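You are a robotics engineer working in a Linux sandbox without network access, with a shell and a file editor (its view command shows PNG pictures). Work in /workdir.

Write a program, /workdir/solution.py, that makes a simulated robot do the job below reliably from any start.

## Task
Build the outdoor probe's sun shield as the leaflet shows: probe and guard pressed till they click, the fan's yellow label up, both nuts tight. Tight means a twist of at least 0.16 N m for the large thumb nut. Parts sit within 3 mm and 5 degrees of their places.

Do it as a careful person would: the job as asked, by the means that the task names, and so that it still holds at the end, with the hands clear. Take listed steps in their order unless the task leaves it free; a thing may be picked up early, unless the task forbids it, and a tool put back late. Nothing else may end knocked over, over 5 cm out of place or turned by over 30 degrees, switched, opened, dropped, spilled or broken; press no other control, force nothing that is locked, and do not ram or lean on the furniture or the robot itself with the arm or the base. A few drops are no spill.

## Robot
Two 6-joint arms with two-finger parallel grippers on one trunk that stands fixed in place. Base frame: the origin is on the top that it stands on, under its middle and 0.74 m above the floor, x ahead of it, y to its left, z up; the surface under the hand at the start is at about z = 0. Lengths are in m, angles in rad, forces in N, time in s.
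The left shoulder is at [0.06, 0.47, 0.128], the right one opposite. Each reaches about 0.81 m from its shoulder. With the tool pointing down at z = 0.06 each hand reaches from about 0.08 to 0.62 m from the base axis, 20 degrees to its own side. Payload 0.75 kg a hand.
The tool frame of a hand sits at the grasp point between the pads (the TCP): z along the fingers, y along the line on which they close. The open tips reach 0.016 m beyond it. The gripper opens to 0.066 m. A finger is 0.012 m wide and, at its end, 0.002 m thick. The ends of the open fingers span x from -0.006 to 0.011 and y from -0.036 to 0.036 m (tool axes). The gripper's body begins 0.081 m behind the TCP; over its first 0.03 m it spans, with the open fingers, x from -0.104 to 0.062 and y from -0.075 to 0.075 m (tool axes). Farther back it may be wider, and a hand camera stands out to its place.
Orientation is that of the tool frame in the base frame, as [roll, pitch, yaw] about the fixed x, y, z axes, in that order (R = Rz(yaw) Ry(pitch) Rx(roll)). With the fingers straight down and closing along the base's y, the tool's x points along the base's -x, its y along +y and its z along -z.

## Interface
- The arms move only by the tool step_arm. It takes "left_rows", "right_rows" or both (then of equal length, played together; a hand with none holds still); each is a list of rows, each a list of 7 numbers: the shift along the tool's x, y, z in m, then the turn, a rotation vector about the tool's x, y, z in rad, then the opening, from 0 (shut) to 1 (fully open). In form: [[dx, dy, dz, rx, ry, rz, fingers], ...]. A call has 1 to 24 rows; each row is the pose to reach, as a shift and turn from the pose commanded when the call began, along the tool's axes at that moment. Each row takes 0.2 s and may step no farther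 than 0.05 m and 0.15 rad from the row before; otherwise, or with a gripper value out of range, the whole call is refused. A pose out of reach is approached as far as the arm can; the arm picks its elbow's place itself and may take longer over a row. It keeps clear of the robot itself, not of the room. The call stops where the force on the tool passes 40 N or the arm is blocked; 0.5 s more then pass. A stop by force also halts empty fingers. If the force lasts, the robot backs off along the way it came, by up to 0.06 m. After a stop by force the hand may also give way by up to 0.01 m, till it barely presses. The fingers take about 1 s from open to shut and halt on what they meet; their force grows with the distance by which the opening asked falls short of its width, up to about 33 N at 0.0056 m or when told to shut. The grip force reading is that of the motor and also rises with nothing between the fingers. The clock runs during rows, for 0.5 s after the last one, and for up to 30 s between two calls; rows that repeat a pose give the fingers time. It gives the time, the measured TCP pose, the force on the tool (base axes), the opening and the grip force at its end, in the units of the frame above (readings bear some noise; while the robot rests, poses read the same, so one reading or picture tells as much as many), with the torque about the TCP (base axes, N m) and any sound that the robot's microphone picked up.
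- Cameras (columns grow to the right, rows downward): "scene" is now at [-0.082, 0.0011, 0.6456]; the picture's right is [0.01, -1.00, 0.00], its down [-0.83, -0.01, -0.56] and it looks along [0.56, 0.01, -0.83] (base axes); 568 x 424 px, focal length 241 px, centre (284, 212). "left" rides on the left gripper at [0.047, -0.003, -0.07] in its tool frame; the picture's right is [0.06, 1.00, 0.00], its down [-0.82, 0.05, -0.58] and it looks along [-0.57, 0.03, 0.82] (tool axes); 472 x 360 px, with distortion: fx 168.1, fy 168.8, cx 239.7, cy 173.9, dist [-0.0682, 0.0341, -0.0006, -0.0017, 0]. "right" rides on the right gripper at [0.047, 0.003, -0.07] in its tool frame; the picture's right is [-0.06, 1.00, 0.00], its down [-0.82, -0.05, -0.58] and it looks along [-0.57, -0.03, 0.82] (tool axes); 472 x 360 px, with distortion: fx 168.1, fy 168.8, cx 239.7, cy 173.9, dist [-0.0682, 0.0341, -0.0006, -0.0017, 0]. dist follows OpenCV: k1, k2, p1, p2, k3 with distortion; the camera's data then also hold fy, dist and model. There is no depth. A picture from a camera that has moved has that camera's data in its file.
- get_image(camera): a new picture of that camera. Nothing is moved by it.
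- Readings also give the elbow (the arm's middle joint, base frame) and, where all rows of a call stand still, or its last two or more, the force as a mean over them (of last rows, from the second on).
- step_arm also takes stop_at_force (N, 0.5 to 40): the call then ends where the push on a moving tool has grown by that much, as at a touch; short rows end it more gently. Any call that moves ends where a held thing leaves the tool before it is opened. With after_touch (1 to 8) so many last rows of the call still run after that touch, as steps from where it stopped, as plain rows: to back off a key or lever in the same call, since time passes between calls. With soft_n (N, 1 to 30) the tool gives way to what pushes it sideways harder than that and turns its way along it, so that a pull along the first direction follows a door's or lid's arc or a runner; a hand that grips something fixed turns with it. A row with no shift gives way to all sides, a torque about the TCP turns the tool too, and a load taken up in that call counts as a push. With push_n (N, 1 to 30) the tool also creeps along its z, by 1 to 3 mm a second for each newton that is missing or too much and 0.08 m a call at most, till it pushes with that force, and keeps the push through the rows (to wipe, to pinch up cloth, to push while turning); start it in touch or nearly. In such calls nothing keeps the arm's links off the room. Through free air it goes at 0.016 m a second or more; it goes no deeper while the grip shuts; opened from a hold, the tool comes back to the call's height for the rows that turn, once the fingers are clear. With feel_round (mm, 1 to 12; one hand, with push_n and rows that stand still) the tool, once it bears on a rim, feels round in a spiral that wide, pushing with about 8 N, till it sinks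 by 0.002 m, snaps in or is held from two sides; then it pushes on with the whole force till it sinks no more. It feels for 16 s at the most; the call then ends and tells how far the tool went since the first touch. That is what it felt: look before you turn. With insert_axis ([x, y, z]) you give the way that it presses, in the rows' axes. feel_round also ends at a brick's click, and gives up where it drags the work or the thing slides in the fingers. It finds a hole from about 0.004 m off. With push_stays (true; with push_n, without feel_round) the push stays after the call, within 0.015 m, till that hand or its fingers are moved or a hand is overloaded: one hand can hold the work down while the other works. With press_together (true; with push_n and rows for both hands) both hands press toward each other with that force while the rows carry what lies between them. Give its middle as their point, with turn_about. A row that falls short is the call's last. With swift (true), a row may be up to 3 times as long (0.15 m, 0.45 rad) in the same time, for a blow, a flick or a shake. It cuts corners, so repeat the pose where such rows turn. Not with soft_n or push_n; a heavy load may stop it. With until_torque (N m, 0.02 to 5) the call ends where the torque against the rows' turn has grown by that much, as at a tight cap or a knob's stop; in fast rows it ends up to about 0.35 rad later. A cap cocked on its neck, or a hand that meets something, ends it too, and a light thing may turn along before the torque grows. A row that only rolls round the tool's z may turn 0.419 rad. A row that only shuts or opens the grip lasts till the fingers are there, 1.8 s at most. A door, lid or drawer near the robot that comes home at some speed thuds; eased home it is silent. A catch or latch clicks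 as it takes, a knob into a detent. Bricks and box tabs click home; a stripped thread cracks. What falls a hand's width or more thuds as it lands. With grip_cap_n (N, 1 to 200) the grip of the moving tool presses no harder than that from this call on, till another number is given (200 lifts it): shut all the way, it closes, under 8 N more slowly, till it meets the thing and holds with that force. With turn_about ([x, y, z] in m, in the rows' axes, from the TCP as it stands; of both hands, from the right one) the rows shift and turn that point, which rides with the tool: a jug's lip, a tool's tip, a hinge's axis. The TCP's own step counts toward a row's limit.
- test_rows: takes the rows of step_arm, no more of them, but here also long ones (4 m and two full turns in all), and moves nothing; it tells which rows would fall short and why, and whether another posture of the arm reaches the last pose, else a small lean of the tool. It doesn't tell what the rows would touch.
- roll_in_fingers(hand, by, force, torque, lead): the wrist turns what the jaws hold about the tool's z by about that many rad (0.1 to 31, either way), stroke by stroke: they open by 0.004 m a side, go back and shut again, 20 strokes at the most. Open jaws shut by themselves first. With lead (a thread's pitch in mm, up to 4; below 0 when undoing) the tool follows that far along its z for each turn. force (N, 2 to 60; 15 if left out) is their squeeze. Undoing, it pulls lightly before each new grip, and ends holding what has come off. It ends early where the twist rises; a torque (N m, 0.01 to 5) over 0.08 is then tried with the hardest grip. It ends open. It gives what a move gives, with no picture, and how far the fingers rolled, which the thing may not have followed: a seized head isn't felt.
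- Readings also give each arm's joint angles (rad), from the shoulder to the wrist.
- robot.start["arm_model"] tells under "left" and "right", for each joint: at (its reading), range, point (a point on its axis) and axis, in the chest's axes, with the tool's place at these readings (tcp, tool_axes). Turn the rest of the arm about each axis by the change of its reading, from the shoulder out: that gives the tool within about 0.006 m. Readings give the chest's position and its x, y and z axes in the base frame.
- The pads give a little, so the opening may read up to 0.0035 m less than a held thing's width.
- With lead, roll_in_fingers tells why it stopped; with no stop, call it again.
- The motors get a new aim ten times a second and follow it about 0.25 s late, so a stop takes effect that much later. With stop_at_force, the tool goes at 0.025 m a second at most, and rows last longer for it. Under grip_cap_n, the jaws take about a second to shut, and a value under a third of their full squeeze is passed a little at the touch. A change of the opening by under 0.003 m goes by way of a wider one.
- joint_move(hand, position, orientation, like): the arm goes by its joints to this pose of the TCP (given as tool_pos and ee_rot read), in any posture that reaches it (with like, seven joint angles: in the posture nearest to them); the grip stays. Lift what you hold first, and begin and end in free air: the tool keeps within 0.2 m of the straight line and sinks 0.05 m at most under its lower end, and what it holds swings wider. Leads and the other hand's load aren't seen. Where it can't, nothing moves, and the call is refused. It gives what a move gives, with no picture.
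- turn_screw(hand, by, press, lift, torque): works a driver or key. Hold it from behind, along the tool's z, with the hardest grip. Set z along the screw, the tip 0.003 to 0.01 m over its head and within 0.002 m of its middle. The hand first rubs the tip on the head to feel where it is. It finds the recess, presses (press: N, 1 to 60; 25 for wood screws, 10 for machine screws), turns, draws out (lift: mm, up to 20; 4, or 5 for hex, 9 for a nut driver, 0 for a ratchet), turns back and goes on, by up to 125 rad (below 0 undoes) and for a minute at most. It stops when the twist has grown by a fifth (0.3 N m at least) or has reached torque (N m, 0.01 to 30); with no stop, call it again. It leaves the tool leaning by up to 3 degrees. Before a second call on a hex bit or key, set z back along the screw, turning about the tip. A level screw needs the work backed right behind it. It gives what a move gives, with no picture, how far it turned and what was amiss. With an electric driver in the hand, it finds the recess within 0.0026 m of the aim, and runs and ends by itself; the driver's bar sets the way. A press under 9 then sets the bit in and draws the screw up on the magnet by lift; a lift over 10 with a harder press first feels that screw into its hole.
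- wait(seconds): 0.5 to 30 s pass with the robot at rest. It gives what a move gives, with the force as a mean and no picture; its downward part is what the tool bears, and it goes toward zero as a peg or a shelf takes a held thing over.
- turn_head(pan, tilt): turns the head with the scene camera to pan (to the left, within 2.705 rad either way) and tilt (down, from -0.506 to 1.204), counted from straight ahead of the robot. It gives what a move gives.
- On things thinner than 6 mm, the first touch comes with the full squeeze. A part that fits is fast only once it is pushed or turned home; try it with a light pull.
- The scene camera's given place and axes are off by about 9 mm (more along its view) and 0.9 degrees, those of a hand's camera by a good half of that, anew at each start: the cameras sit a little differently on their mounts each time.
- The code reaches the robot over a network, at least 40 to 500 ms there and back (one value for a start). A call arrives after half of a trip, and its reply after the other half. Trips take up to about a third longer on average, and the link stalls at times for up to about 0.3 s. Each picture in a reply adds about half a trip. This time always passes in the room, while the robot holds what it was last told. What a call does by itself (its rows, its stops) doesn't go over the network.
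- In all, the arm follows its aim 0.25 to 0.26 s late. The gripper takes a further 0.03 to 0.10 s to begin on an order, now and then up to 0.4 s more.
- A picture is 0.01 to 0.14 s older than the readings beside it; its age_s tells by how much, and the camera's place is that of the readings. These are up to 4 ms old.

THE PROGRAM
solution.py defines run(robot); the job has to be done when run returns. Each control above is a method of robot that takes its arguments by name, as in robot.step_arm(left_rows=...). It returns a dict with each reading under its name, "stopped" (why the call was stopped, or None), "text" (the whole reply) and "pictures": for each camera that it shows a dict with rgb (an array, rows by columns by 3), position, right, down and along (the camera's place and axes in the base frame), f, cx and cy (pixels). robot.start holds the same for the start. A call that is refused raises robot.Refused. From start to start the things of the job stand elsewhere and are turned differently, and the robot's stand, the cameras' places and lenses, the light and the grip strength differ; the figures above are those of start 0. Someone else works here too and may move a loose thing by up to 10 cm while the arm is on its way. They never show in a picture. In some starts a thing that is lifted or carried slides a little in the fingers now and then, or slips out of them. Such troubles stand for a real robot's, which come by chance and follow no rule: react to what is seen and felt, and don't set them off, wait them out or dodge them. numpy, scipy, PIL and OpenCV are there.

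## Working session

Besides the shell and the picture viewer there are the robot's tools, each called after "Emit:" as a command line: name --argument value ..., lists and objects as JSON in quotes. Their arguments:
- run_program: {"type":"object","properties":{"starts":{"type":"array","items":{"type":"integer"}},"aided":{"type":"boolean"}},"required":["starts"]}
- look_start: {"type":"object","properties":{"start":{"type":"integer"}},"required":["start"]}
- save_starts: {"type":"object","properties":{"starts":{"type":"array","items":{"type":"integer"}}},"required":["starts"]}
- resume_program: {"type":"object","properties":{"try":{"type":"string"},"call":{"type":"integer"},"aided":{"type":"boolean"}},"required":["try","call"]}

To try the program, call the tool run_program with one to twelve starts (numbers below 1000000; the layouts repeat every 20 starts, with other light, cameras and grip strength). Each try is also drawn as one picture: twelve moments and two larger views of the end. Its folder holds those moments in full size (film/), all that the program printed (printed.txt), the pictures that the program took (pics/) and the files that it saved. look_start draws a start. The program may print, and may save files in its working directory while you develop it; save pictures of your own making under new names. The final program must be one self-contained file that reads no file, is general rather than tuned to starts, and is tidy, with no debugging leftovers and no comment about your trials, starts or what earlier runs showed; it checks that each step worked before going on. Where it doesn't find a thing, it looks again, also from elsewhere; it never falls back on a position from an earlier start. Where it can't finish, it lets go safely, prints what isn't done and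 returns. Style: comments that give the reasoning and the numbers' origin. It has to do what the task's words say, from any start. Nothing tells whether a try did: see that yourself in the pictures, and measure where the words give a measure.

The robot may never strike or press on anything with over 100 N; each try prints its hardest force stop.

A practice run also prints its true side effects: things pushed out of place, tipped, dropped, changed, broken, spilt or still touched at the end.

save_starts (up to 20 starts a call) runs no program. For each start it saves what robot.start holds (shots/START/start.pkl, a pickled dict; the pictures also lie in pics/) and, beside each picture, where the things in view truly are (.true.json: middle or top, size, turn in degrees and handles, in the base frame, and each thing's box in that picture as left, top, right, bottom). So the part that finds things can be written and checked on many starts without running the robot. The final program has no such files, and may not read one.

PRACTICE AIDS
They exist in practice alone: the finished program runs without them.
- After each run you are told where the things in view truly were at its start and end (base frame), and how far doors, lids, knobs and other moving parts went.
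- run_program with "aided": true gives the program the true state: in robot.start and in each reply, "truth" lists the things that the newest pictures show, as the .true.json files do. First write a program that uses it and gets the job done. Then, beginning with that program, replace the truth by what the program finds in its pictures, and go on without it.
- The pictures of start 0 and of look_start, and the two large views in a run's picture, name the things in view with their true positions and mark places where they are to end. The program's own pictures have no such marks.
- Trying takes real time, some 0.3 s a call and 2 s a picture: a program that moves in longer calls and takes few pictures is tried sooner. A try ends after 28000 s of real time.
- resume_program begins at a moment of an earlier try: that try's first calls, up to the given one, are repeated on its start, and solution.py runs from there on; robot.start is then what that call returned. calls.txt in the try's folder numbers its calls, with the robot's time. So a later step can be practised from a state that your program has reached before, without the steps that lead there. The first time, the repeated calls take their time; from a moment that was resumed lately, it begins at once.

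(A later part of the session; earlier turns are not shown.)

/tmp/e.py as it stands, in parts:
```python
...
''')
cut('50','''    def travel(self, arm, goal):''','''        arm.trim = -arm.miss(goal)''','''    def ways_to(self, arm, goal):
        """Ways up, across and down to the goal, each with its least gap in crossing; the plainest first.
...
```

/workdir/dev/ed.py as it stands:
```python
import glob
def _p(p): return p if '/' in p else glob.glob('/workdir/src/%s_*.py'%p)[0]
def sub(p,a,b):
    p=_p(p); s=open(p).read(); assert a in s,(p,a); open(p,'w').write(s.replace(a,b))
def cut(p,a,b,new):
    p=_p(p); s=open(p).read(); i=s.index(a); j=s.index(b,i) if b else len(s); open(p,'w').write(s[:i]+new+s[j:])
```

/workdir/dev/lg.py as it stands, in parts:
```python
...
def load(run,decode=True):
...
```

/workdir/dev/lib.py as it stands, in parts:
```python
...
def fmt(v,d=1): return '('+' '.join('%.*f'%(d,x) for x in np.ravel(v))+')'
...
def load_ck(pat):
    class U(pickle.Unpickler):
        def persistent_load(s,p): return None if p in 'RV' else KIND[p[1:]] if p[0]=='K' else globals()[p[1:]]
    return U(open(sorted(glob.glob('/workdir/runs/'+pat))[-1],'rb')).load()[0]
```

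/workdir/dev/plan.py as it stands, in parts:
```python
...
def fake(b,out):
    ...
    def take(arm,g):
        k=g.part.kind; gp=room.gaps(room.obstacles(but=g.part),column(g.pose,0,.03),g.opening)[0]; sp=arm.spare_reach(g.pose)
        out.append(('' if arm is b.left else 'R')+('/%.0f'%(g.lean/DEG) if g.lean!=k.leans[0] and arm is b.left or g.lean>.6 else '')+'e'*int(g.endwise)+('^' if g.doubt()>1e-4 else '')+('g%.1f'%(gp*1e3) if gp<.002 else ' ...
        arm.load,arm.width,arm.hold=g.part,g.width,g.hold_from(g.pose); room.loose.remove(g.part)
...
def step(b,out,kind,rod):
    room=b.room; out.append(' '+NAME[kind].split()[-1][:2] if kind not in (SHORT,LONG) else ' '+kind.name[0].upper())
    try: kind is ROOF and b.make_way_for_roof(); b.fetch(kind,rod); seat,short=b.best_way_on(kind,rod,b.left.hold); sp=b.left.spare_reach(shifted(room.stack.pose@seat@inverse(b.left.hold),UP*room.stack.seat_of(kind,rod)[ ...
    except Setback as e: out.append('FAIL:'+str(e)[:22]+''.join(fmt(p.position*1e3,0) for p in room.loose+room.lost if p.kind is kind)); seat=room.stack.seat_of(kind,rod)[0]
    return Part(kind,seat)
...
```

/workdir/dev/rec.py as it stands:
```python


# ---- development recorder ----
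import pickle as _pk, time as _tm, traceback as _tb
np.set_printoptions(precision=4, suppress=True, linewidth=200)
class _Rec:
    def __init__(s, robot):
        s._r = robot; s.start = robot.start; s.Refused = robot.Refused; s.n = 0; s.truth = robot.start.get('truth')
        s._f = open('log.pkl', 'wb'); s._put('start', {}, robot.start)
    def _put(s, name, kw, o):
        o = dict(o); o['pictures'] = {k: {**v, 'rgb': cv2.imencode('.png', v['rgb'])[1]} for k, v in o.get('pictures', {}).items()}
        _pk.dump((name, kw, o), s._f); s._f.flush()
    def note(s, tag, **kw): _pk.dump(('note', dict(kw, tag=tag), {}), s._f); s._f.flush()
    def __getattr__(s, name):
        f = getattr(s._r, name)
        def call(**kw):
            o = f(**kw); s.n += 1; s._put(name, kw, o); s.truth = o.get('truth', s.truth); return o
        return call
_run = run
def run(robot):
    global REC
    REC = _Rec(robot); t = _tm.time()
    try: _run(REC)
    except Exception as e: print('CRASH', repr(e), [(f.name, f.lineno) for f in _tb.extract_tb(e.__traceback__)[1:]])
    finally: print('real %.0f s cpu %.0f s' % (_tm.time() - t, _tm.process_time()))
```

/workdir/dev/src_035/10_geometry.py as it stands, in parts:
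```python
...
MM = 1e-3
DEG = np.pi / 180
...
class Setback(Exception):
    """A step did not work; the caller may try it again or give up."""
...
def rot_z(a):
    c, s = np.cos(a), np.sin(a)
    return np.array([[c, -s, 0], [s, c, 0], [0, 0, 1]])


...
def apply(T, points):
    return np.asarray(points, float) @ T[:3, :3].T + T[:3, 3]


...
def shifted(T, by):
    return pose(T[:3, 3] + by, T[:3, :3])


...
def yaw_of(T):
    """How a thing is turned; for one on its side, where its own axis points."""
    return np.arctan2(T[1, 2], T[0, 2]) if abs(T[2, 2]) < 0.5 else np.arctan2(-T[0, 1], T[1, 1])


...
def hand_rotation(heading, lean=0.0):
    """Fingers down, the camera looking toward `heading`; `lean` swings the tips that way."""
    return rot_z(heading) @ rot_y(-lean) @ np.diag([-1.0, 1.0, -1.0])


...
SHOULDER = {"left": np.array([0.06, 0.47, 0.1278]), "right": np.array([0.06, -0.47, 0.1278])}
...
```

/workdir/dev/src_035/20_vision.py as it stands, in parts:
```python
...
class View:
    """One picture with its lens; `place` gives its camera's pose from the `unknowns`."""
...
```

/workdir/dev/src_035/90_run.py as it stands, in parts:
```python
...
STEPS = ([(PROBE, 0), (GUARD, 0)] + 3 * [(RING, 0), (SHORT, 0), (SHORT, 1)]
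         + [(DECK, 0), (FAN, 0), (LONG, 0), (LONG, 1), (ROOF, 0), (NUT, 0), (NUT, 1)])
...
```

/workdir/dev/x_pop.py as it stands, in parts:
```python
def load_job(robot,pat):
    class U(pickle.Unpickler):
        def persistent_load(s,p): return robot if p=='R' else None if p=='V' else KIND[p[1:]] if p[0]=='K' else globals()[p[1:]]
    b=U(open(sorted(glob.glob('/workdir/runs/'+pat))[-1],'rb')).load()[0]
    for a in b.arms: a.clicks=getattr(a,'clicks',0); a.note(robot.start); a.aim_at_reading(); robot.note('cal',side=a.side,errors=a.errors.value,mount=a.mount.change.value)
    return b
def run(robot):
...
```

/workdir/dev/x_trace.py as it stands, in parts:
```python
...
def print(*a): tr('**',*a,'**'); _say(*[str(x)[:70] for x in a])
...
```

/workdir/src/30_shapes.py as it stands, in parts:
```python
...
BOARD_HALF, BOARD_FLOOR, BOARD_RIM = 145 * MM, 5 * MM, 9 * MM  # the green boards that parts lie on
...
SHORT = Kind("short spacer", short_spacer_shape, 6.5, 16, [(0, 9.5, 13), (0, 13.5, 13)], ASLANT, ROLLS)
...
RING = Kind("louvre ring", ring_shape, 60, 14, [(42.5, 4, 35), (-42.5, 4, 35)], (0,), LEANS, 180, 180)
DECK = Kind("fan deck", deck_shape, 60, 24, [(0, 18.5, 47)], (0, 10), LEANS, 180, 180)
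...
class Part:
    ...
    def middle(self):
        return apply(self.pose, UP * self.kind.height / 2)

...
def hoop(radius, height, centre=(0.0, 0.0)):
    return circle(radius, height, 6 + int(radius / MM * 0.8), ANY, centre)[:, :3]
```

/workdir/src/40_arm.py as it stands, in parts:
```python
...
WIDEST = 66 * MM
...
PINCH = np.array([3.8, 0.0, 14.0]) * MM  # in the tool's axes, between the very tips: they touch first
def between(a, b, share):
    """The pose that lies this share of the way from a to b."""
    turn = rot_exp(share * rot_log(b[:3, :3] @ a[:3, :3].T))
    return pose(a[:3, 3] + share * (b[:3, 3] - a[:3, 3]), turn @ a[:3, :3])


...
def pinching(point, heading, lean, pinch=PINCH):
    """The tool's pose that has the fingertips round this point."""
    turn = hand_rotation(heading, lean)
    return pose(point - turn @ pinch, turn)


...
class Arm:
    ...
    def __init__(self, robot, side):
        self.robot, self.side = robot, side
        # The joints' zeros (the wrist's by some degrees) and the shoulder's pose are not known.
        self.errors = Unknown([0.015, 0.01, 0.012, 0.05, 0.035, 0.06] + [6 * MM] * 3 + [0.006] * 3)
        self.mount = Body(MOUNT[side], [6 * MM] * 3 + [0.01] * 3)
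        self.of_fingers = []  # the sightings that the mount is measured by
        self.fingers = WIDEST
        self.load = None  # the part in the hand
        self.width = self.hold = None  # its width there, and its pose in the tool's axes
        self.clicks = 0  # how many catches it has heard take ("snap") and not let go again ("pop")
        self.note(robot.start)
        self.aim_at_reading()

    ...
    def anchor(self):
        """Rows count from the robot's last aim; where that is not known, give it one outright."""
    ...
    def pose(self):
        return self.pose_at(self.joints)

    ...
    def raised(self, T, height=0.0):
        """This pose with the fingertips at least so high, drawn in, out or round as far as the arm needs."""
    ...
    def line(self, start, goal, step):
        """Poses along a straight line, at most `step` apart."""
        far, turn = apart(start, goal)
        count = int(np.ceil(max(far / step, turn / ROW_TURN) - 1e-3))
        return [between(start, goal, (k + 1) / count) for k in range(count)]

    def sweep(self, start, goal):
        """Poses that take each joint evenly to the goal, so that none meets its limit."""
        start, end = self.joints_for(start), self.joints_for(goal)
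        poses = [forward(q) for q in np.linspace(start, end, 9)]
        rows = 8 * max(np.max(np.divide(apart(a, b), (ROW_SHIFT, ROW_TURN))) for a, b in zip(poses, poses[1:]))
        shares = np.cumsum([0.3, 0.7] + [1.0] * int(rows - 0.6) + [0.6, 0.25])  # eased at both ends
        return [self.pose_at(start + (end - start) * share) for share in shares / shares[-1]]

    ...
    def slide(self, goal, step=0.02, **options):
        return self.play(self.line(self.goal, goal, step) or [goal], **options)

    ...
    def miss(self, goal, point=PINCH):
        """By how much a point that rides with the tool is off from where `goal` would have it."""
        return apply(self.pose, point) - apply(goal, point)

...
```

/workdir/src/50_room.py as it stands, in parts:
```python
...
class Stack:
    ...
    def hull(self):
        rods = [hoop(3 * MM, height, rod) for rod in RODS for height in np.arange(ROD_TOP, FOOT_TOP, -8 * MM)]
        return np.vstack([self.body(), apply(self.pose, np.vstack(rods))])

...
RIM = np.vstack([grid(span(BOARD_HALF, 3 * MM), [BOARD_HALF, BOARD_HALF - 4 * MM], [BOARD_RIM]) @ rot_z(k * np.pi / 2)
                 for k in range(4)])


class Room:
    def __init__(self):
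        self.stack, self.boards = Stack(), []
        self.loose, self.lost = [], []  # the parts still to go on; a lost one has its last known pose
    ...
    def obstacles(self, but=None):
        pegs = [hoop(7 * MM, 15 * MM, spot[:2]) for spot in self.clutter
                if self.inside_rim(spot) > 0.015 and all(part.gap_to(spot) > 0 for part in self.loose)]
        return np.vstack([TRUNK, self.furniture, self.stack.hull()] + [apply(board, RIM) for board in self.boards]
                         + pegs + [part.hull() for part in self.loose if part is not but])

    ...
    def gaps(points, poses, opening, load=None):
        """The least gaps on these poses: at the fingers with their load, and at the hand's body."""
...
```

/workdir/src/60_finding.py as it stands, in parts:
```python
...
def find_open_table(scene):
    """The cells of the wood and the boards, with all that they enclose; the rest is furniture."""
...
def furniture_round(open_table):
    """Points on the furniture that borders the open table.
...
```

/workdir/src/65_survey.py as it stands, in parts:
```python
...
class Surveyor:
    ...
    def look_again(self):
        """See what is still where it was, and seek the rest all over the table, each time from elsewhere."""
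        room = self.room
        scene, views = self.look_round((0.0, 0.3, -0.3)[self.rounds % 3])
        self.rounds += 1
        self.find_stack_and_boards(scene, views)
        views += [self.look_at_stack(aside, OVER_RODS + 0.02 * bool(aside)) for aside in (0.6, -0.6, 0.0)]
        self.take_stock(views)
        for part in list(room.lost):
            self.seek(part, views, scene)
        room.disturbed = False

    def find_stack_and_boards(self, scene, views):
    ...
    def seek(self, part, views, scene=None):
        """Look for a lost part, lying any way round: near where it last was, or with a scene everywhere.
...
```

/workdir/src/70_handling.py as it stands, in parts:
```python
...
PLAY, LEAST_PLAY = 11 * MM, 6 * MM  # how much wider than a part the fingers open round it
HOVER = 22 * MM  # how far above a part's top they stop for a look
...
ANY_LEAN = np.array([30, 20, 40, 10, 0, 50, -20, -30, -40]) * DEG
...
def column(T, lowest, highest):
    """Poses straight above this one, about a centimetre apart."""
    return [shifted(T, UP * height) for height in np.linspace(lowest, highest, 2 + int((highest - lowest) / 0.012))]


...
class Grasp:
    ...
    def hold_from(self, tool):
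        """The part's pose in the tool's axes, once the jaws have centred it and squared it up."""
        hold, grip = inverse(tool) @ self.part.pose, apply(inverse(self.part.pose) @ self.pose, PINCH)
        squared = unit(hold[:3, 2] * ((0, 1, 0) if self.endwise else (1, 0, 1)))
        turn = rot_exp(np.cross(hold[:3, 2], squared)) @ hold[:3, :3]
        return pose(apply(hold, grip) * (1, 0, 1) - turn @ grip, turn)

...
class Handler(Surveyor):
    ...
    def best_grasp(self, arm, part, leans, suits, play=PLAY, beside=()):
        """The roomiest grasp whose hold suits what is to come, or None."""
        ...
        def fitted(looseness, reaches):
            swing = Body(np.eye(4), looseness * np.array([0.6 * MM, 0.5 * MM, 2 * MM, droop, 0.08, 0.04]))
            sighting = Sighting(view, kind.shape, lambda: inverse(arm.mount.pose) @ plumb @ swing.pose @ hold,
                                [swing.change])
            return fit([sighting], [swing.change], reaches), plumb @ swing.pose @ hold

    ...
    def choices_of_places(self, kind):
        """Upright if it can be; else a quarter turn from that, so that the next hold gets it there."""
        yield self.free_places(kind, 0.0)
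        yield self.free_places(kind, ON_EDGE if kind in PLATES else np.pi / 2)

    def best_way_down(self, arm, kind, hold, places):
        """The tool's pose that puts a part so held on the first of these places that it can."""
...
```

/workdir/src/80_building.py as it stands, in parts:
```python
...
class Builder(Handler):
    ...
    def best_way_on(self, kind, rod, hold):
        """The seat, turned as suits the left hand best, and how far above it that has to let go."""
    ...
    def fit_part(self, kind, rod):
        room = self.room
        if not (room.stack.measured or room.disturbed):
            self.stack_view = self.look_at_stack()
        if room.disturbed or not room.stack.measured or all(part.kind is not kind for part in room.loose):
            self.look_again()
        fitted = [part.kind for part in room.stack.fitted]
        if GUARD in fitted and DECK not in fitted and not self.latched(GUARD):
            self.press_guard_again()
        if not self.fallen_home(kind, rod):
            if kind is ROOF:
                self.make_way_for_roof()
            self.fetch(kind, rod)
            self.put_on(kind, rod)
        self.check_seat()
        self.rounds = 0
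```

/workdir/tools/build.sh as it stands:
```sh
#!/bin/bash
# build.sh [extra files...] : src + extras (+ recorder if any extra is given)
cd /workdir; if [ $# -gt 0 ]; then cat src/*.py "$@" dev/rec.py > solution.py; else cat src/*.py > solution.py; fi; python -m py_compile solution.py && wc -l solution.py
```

```bash
cd /workdir && python - <<'E'
s=open('/tmp/e.py').read()
exec(s[:s.index("cut('50'")])
cut('50','''    def travel(self, arm, goal):''','''        arm.trim = -arm.miss(goal)''','''    def way_to(self, arm, goal, leaving, arriving):
        """Up, across and down to the goal, crossing at the lowest height that keeps 2 cm from everything; or None.

        The way always ends sinking by more than the joints' slack, so the hand is ready to sink on.
        """
        def through(poses, step):
            return [T for a, b in zip(poses, poses[1:]) for T in arm.line(a, b, step)]

        def gap_along(poses):
            opening = arm.opening if arm.load else max(arm.opening, arm.fingers)
            return self.gaps(points, poses[:1] + through(poses, 0.015), opening,
                             arm.load and (arm.load.kind, arm.hold)).min()

        def climb(low, height, slant):
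            """The first 3 cm go straight up, off a peg or a rod."""
            rest = max(height - apply(low, PINCH)[2] - 0.03, 0)
            bend = arm.raised(low, height - rest)
            return [low, bend, arm.raised(shifted(bend, slant * rest), height)]

        points, ways = self.obstacles(), []
        hanging = Part(arm.load.kind, arm.hold).hull() if arm.load else PINCH[None]
        lowest = apply(goal, PINCH)[2] + 0.02
        for height in sorted({max(lowest, height) for height in (0.07, 0.11, 0.15, 0.19, 0.22)}):
            up, down = climb(arm.goal, height, leaving), climb(goal, height, arriving)
            # Both ends were chosen with a free way up, give or take 3 mm; but it may bend where the reach ends.
            if all(gap_along(end) > -3 * MM or not slant.any() and gap_along(end[:1]) < MM
                   for end, slant in ((up, leaving), (down, arriving))):
                across = arm.sweep(up[-1], down[-1])
                gap = min([gap_along(up[-1:] + across)] + [apply(T, hanging)[:, 2].min() - BOARD_RIM for T in across])
                ways.append((gap, through(up, 0.025) + across + through(down[::-1], 0.02)))
                if gap >= 0.02:
                    break
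        gap, way = max(ways, key=lambda way: way[0], default=(0, None))
        return way if gap >= 6 * MM else None

    def travel(self, arm, goal):
        if arm.adrift:
            arm.anchor()
        way = next(filter(None, (self.way_to(arm, goal, *slants) for slants in SLANTS)), None)
        if way is None:
            arm.barred.append(goal)
            arm.slide(arm.raised(arm.goal, min(apply(arm.goal, PINCH)[2] + 0.03, 0.2)), 5 * MM)  # back the way it came
            raise Setback("there is no free way for the hand")
        arm.trim = np.zeros(3)
        if not arm.play(way[:-1] + [between(way[-2], goal, 0.7), goal]):
            if arm.reply["stopped"]:
                self.disturbed = True
            else:  # the robot would not let it go there
                arm.barred.append(goal)
            raise Setback("the arm was stopped on its way")
''')
sub('50','''                 for k in range(4)])

''','''                 for k in range(4)])
# A hand leaves and arrives straight up and down; where that gives no way, it does one of the two aslant.
SLANTS = [np.zeros((2, 3))] + [np.outer(ends, rot_z(k * np.pi / 3) @ (0.7, 0, 0))
                               for ends in ((0, 1), (1, 0)) for k in range(6)]

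''')
sub('40','''        self.clicks = 0 ''','''        self.barred = []  # goals that it has not got to, since the room last changed
        self.clicks = 0 ''')
sub('65','''            self.seek(part, views, scene)
        room.disturbed = False
''','''            self.seek(part, views, scene)
        room.disturbed, self.left.barred, self.right.barred = False, [], []
''')
sub('80','''        self.rounds = 0''','''        self.rounds, self.left.barred, self.right.barred = 0, [], []''')
E
cat > /tmp/a.py <<'E'
exec(open('/workdir/dev/lib.py').read())
def test(b,arm,g):
    hover=arm.raised(g.pose,g.part.hull()[:,2].max()+HOVER); t=time.time()
    points=b.room.obstacles(but=g.part)
    arm.fingers = max(np.linspace(WIDEST, g.opening, 5),key=lambda opening: min(b.room.gaps(points, column(hover, 0, 0.13), opening)[0], 8 * MM))
    print(fmt(hover[:3,3]*1e3,0),'head %.0f lean %.0f'%(g.heading/DEG,g.lean/DEG),'fingers %.0f'%(arm.fingers*1e3),[len(b.room.way_to(arm,hover,*s) or []) for s in SLANTS],'%.1fs'%(time.time()-t))
    back=arm.goal; arm.goal=g.pose; arm.load,arm.hold,arm.opening=g.part,g.hold_from(g.pose),g.width; b.room.loose.remove(g.part)
    print([len(b.room.way_to(arm,back,*s) or []) for s in SLANTS])
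b=load_ck('035_start194/ck_*_409_8.pkl')
p=[p for p in b.room.loose if p.kind is RING][0]; print(fmt(p.position*1e3),yaw_of(p.pose)/DEG)
g=b.best_grasp(b.left,p,RING.leans,lambda h:b.best_way_on(RING,0,h)); test(b,b.left,g)
b=load_ck('035_start191/ck_*_409_10.pkl')
p=[p for p in b.room.loose if p.kind is SHORT][0]
for places in b.choices_of_places(SHORT):
  for play in (PLAY,LEAST_PLAY):
    g=b.best_grasp(b.left,p,ANY_LEAN,lambda h:b.best_way_down(b.left,SHORT,h,places) is not None,play); print(play,g and (g.heading/DEG,g.lean/DEG,g.endwise))
    if g: G=g
test(b,b.left,G)
E
OMP_NUM_THREADS=1 python /tmp/a.py; grep -n "travel\|barred" dev/x_*.py dev/lib.py | head
```

```text
(2.1 160.2 1.7) -134.8575643284637
dev/x_base.py:11:def travel(a,T,zs=.2):
dev/x_base.py:58:    for a in (L,R): travel(a,polar(a,0,.27,.24))
dev/x_base.py:64:        travel(a,pinching(c+UP*.175-rot_z(az+dh)[:,0]*.04,az+dh,10*DEG),.19); vs.append(pic(a,'foot'))
dev/x_base.py:70:    a.fingers=WIDEST; travel(a,shifted(T,UP*up)); v=pic(a,'hover',name=name)
dev/x_drop.py:9:        if a.load and DROP['row'] is not None and any(f.name=='travel' for f in __import__('traceback').extract_stack()):
dev/x_fine.py:3:    L,R=make_arms(robot); a=L; travel(R,polar(R,0,.27,.24)); az=-50*DEG; Rz=rot_z(az); T=polar(a,-50,.47,.2,0,28); travel(a,T); O=[]
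dev/x_grasp.py:5:    for a in (L,R): travel(a,polar(a,0,.26,.24))
dev/x_grasp.py:8:    travel(L,polar(L,-62,.36,.2)); L.look(); upd(robot); travel(L,polar(L,0,.26,.24))
dev/x_grasp.py:9:    travel(R,polar(R,50,.22,.2)); R.look(); upd(robot); travel(R,polar(R,0,.26,.24))
dev/x_grasp.py:15:        if last not in (None,a): travel(last,polar(last,0,.26,.24))Traceback (most recent call last):
  File "/tmp/a.py", line 11, in <module>
    g=b.best_grasp(b.left,p,RING.leans,lambda h:b.best_way_on(RING,0,h)); test(b,b.left,g)
  File "/workdir/src/70_handling.py", line 104, in best_grasp
    ease = self.room.ease(arm, points, way, grasp.opening, play - 3 * MM)
  File "/workdir/src/50_room.py", line 185, in ease
    if any(np.all(np.less(apart(poses[-1], T), (0.03, 20 * DEG))) for T in arm.barred):
                                                                           ^^^^^^^^^^
AttributeError: 'Arm' object has no attribute 'barred'
```

```bash
cd /workdir && python - <<'E'
exec(open('dev/ed.py').read())
sub('dev/lib.py',"""    return U(open(sorted(glob.glob('/workdir/runs/'+pat))[-1],'rb')).load()[0]""","""    b=U(open(sorted(glob.glob('/workdir/runs/'+pat))[-1],'rb')).load()[0]
    for a in b.arms: a.__dict__.setdefault('barred',[])
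    return b""")
E
OMP_NUM_THREADS=1 python /tmp/a.py
```

```text
(2.1 160.2 1.7) -134.8575643284637
(-32 189 56) head -135 lean 0 fingers 66 [0, 27, 26, 32, 0, 0, 0, 0, 0, 0, 0, 0, 0] 1.7s
[0, 0, 0, 0, 0, 0, 0, 32, 30, 0, 0, 0, 0]
0.011 None
0.006 None
0.011 None
0.006 NoneTraceback (most recent call last):
  File "/tmp/a.py", line 18, in <module>
    test(b,b.left,G)
                  ^
NameError: name 'G' is not defined. Did you mean: 'g'?
```

```bash
cd /workdir && cat > /tmp/b.py <<'E'
exec(open('/workdir/dev/lib.py').read())
D={(0,0):132,(0,45):95,(0,90):101,(0,135):88,(0,180):76,(20,0):77,(20,45):83,(20,90):101,(20,135):106,(40,0):48,(40,45):77,(40,90):101,(40,135):139,(-30,90):101,(-30,135):77,(-30,180):48}
b=load_ck('035_start191/ck_*_409_10.pkl')
p=[p for p in b.room.loose if p.kind is SHORT][0]; print(np.arctan2(p.pose[1,2],p.pose[0,2])/DEG,np.arctan2(p.middle[1],p.middle[0])/DEG)
for R0,z0,z1,R1 in [(60,50,130,30),(56,50,130,30),(56,80,130,30),(54,80,130,30),(58,80,130,30)]:
    TRUNK = np.vstack([hoop(np.interp(h*1e3, (z0, z1), (R0, R1))*MM, h) for h in np.arange(0.005, 0.4, 0.015)])
    out=[]
    for (lean,rel),lim in D.items():
        own=min(r for r in np.arange(.04,.2,.002) if np.all(Room.gaps(TRUNK,[pinching((r,0,0.02),(180+rel)*DEG,lean*DEG)],.066)>(0,.008)))
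        out.append(own*1e3-lim)
    g=b.best_grasp(b.left,p,ANY_LEAN,lambda h:True,LEAST_PLAY)
    print(R0,z0,z1,R1,fmt(out,0),g and (round(g.heading/DEG),round(g.lean/DEG),g.endwise))
E
OMP_NUM_THREADS=1 python /tmp/b.py
```

```text
-152.9702038937833 72.36314558259572
60 50 130 30 (18 13 19 12 28 27 7 15 24 4 7 9 25 11 9 6) None
56 50 130 30 (18 9 17 8 28 27 3 15 22 0 3 5 23 7 3 0) (27, -40, np.False_)
56 80 130 30 (18 21 21 20 32 27 11 19 26 0 3 13 29 13 3 0) (27, -40, np.False_)
54 80 130 30 (18 17 21 18 30 27 9 17 26 0 1 11 27 11 1 -2) (-153, 50, np.False_)
58 80 130 30 (18 23 23 22 32 27 13 19 28 2 5 15 31 15 5 2) None
```

```bash
cd /workdir && sed -i 's/(0.05, 0.13), (0.06, 0.03)), height)/(0.05, 0.13), (0.056, 0.03)), height)/' src/50_room.py && grep -n "def deck_shape" -A12 src/30_shapes.py && sed -n 150,175p src/30_shapes.py && sed -n 186,231p src/30_shapes.py && cat > /tmp/b.py <<'E'
exec(open('/workdir/dev/lib.py').read())
b=load_ck('035_start198/ck_*_543_11.pkl')
p=[p for p in b.room.loose+b.room.lost if p.kind is DECK][0]; print(fmt(p.position*1e3),fmt(p.pose[:3,:3],2),fmt(b.room.stack.position*1e3))
for sq in (180,90):
  DECK.square_on=sq*DEG
  for arm in b.arms:
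    for play in (PLAY,LEAST_PLAY):
        g=b.best_grasp(arm,p,ANY_LEAN,lambda h:True,play); print(sq,arm.side,play,g and (round(g.heading/DEG),round(g.lean/DEG),round(g.roll/DEG)))
E
OMP_NUM_THREADS=1 python /tmp/b.py
```

```text
107:def deck_shape(eye):
108-    bore = circle(16.5 * MM, 14 * MM, 24, DULLER)
109-    at_frame = bore[:, :2] + (eye - bore[:, :3])[:, :2] * 10 * MM / max(eye[2] - 14 * MM, MM)
110-    return np.vstack([clear_of(plate_shape(eye), eye, 28 * MM, 14 * MM, 24 * MM), bore[abs(at_frame).max(1) < 20 * MM]])
111-
112-
113-def roof_shape(eye):
114-    return clear_of(plate_shape(eye), eye, 10 * MM, 14 * MM, 28 * MM)
115-
116-
117-def rod_shape(eye, rod, bottom):
118-    """A rod's sides tell its bearing from the eye, its chamfered top how far away it is."""
119-    top = circle(2.5 * MM, ROD_TOP - 0.3 * MM, 24, ANY, rod)

class Kind:
    """A sort of part (sizes in mm, angles in degrees).

    The fingers close round one of `grips` (how far off the part's axis, how high, how wide), leaning
    by one of `leans`; the best come first. `square_on` is the step between the headings that the
    shape allows them, and `period` the least turn after which the part looks the same; 0 stands
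    for any. After a fall it lies tipped by about one of `tilts`.
    """

    def __init__(self, name, shape, radius, height, grips, leans, tilts, square_on=0, period=0):
        self.name, self.shape = name, shape
        self.radius, self.height, self.width = radius * MM, height * MM, grips[0][2] * MM
        self.grips, self.leans, self.tilts = np.array(grips) * MM, np.array(leans) * DEG, np.array(tilts) * DEG
        self.square_on, self.period = square_on * DEG, period * DEG

    def resting(self, tilt):
        """Its pose when it lies on the ground tipped by this much, its middle above the origin."""
        turn, side = rot_y(tilt), self.radius if self in PLATES else self.width / 2
        return pose(UP * (abs(turn[2]) @ (side, 0, self.height / 2)) - turn @ UP * self.height / 2, turn)


# A slender part is held aslant: then a rod passes beside the hand's body, and the camera sees the
# part's lower end. The fan is held high, so that the fingertips stay above the deck's frame.
ASLANT, STEEP = (30, 36, 42), (0, 10, 20)
ROLLS, TUMBLES, LEANS = (0, 90), (0, 20, 90, 180), (0, 15, 30, 50, 150, 165, 180)


class Part:
    def __init__(self, kind, place):
        self.kind, self.pose = kind, place
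        self.failed = []  # the headings from which taking it did not work
        self.examined = False

    @property
    def position(self):
        return self.pose[:3, 3]

    @property
    def middle(self):
        return apply(self.pose, UP * self.kind.height / 2)

    @property
    def tipped(self):
        return tilt_of(self.pose) > 7 * DEG

    @property
    def square_on(self):
        """A ring is held clear of its rod holes only to go on the rods."""
        return 0.0 if self.kind is RING and self.tipped else self.kind.square_on

    def gap_to(self, point):
        """How far a point lies outside the part, seen from above."""
        return length((point - self.middle)[..., :2]) - self.kind.radius

    def shape(self, eye):
        """The outline in the axes that the pose is given in."""
        return moved(self.kind.shape(apply(inverse(self.pose), eye)), self.pose)

    def hull(self):
        """Points on the part that the hands must keep clear of."""
        kind = self.kind
        if kind in PLATES:
            on_top = {DECK: [(28, 24)], ROOF: [(9, 28)]}.get(kind, [])  # the deck's frame, the roof's knob
            hoops = np.array([(60, 3), (60, 6.5), (49, 14), (37, 14), (25, 14)] + on_top) * MM
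        else:
            hoops = [(kind.radius, height) for height in np.linspace(kind.height, MM, 2 + int(kind.height / (7 * MM)))]
        return apply(self.pose, np.vstack([hoop(radius, height) for radius, height in hoops]))


def hoop(radius, height, centre=(0.0, 0.0)):
    return circle(radius, height, 6 + int(radius / MM * 0.8), ANY, centre)[:, :3]
(399.1 172.6 39.9) (-0.99 -0.09 0.09 0.12 -0.74 0.66 0.01 0.67 0.75) (385.2 105.5 0.0)
180 left 0.011 None
180 left 0.006 None
180 right 0.011 None
180 right 0.006 None
90 left 0.011 (263, 40, 1)
90 left 0.006 (263, 40, 1)
90 right 0.011 None
90 right 0.006 None
```

```bash
cd /workdir && python - <<'E'
exec(open('dev/ed.py').read())
sub('30','''        """A ring is held clear of its rod holes only to go on the rods."""
        return 0.0 if self.kind is RING and self.tipped else self.kind.square_on''','''        """A ring or the deck is held clear of its rod holes only to go on the rods."""
        freer = {RING: 0.0, DECK: np.pi / 2} if self.tipped else {}
        return freer.get(self.kind, self.kind.square_on)''')
E
cat > /tmp/b.py <<'E'
sys_argv=__import__('sys').argv[1:]
exec(open('/workdir/dev/plan.py').read())
for r in sys_argv:
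    b=load_ck(r+'/ck_*_53_0.pkl'); L=lg.load('/workdir/runs/'+r)
    pic=[o for n,k,o in L if n=='get_image' and k['camera']=='scene'][0]['pictures']['scene']
    b.room.furniture=furniture_round(find_open_table(View(pic,lambda:b.head.pose,[])))
    out=[]; fake(b,out); take=b.take
    def take2(arm,g):
        rest=pose(SHOULDER[arm.side] + (0.28, 0, 0.11), hand_rotation(0)); hover=arm.raised(g.pose,g.part.hull()[:,2].max()+HOVER); points=b.room.obstacles(but=g.part)
        arm.opening=arm.fingers = max(np.linspace(WIDEST, g.opening, 5),key=lambda opening: min(b.room.gaps(points, column(hover, 0, 0.13), opening)[0], 8 * MM))
        arm.goal=rest; arm.load=None; a=b.room.way_to(arm,hover,*SLANTS[0]); take(arm,g); arm.goal=g.pose; arm.opening=g.width; c=b.room.way_to(arm,rest,*SLANTS[0]); out.append('' if a and c else '!WAY%d%d'%(bool(a),bool(c)))
    b.take=take2; t=time.process_time()
    for kind,rod in STEPS: b.room.stack.fitted.append(step(b,out,kind,rod))
    print(r,'%.0fs'%(time.process_time()-t),''.join(out),flush=True)
E
export OMP_NUM_THREADS=1; (python /tmp/b.py 035_start196 035_start191 > /tmp/o1 2>&1 &  python /tmp/b.py 032_start195 035_start188 > /tmp/o2 2>&1; wait); cat /tmp/o1 /tmp/o2; awk 'length>120' src/*.py
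```

```text
035_start196 60s  pr guR> ri+15 S+10 S+10 ri+20 S+5 S+5 ri+5 SR>+5 SR>+5 de fa/10 L+5 LR>+10 ro/40 nuR> nuR>
035_start191 58s  pr gu ri+15 S+10 S+10 ri+20 S+5 S+5 ri+5 S+5 SR> de fa L+5 LR>+5 ro/40 nu nuR>
032_start195 44s  pr gu ri+15 S+10 S+10 ri+20 S/42+5 SR>+5 ri+5 SR> SR>+5 de faR> L+5 L/42+15 ro/40 nu nu/20
035_start188 87s  pr guR> ri+15 S+10 S^g0.4+10 ri+20 S+5 SR>+5 ri+5 SR>+5 SR>+5 de faR> L+5 LR>+10 ro nuR> nuR>
```

```bash
cd /workdir && cp -r src dev/src_037 && tools/build.sh && grep -n "truth\|open(\|pickle" solution.py
```

```text
2343 solution.py
```

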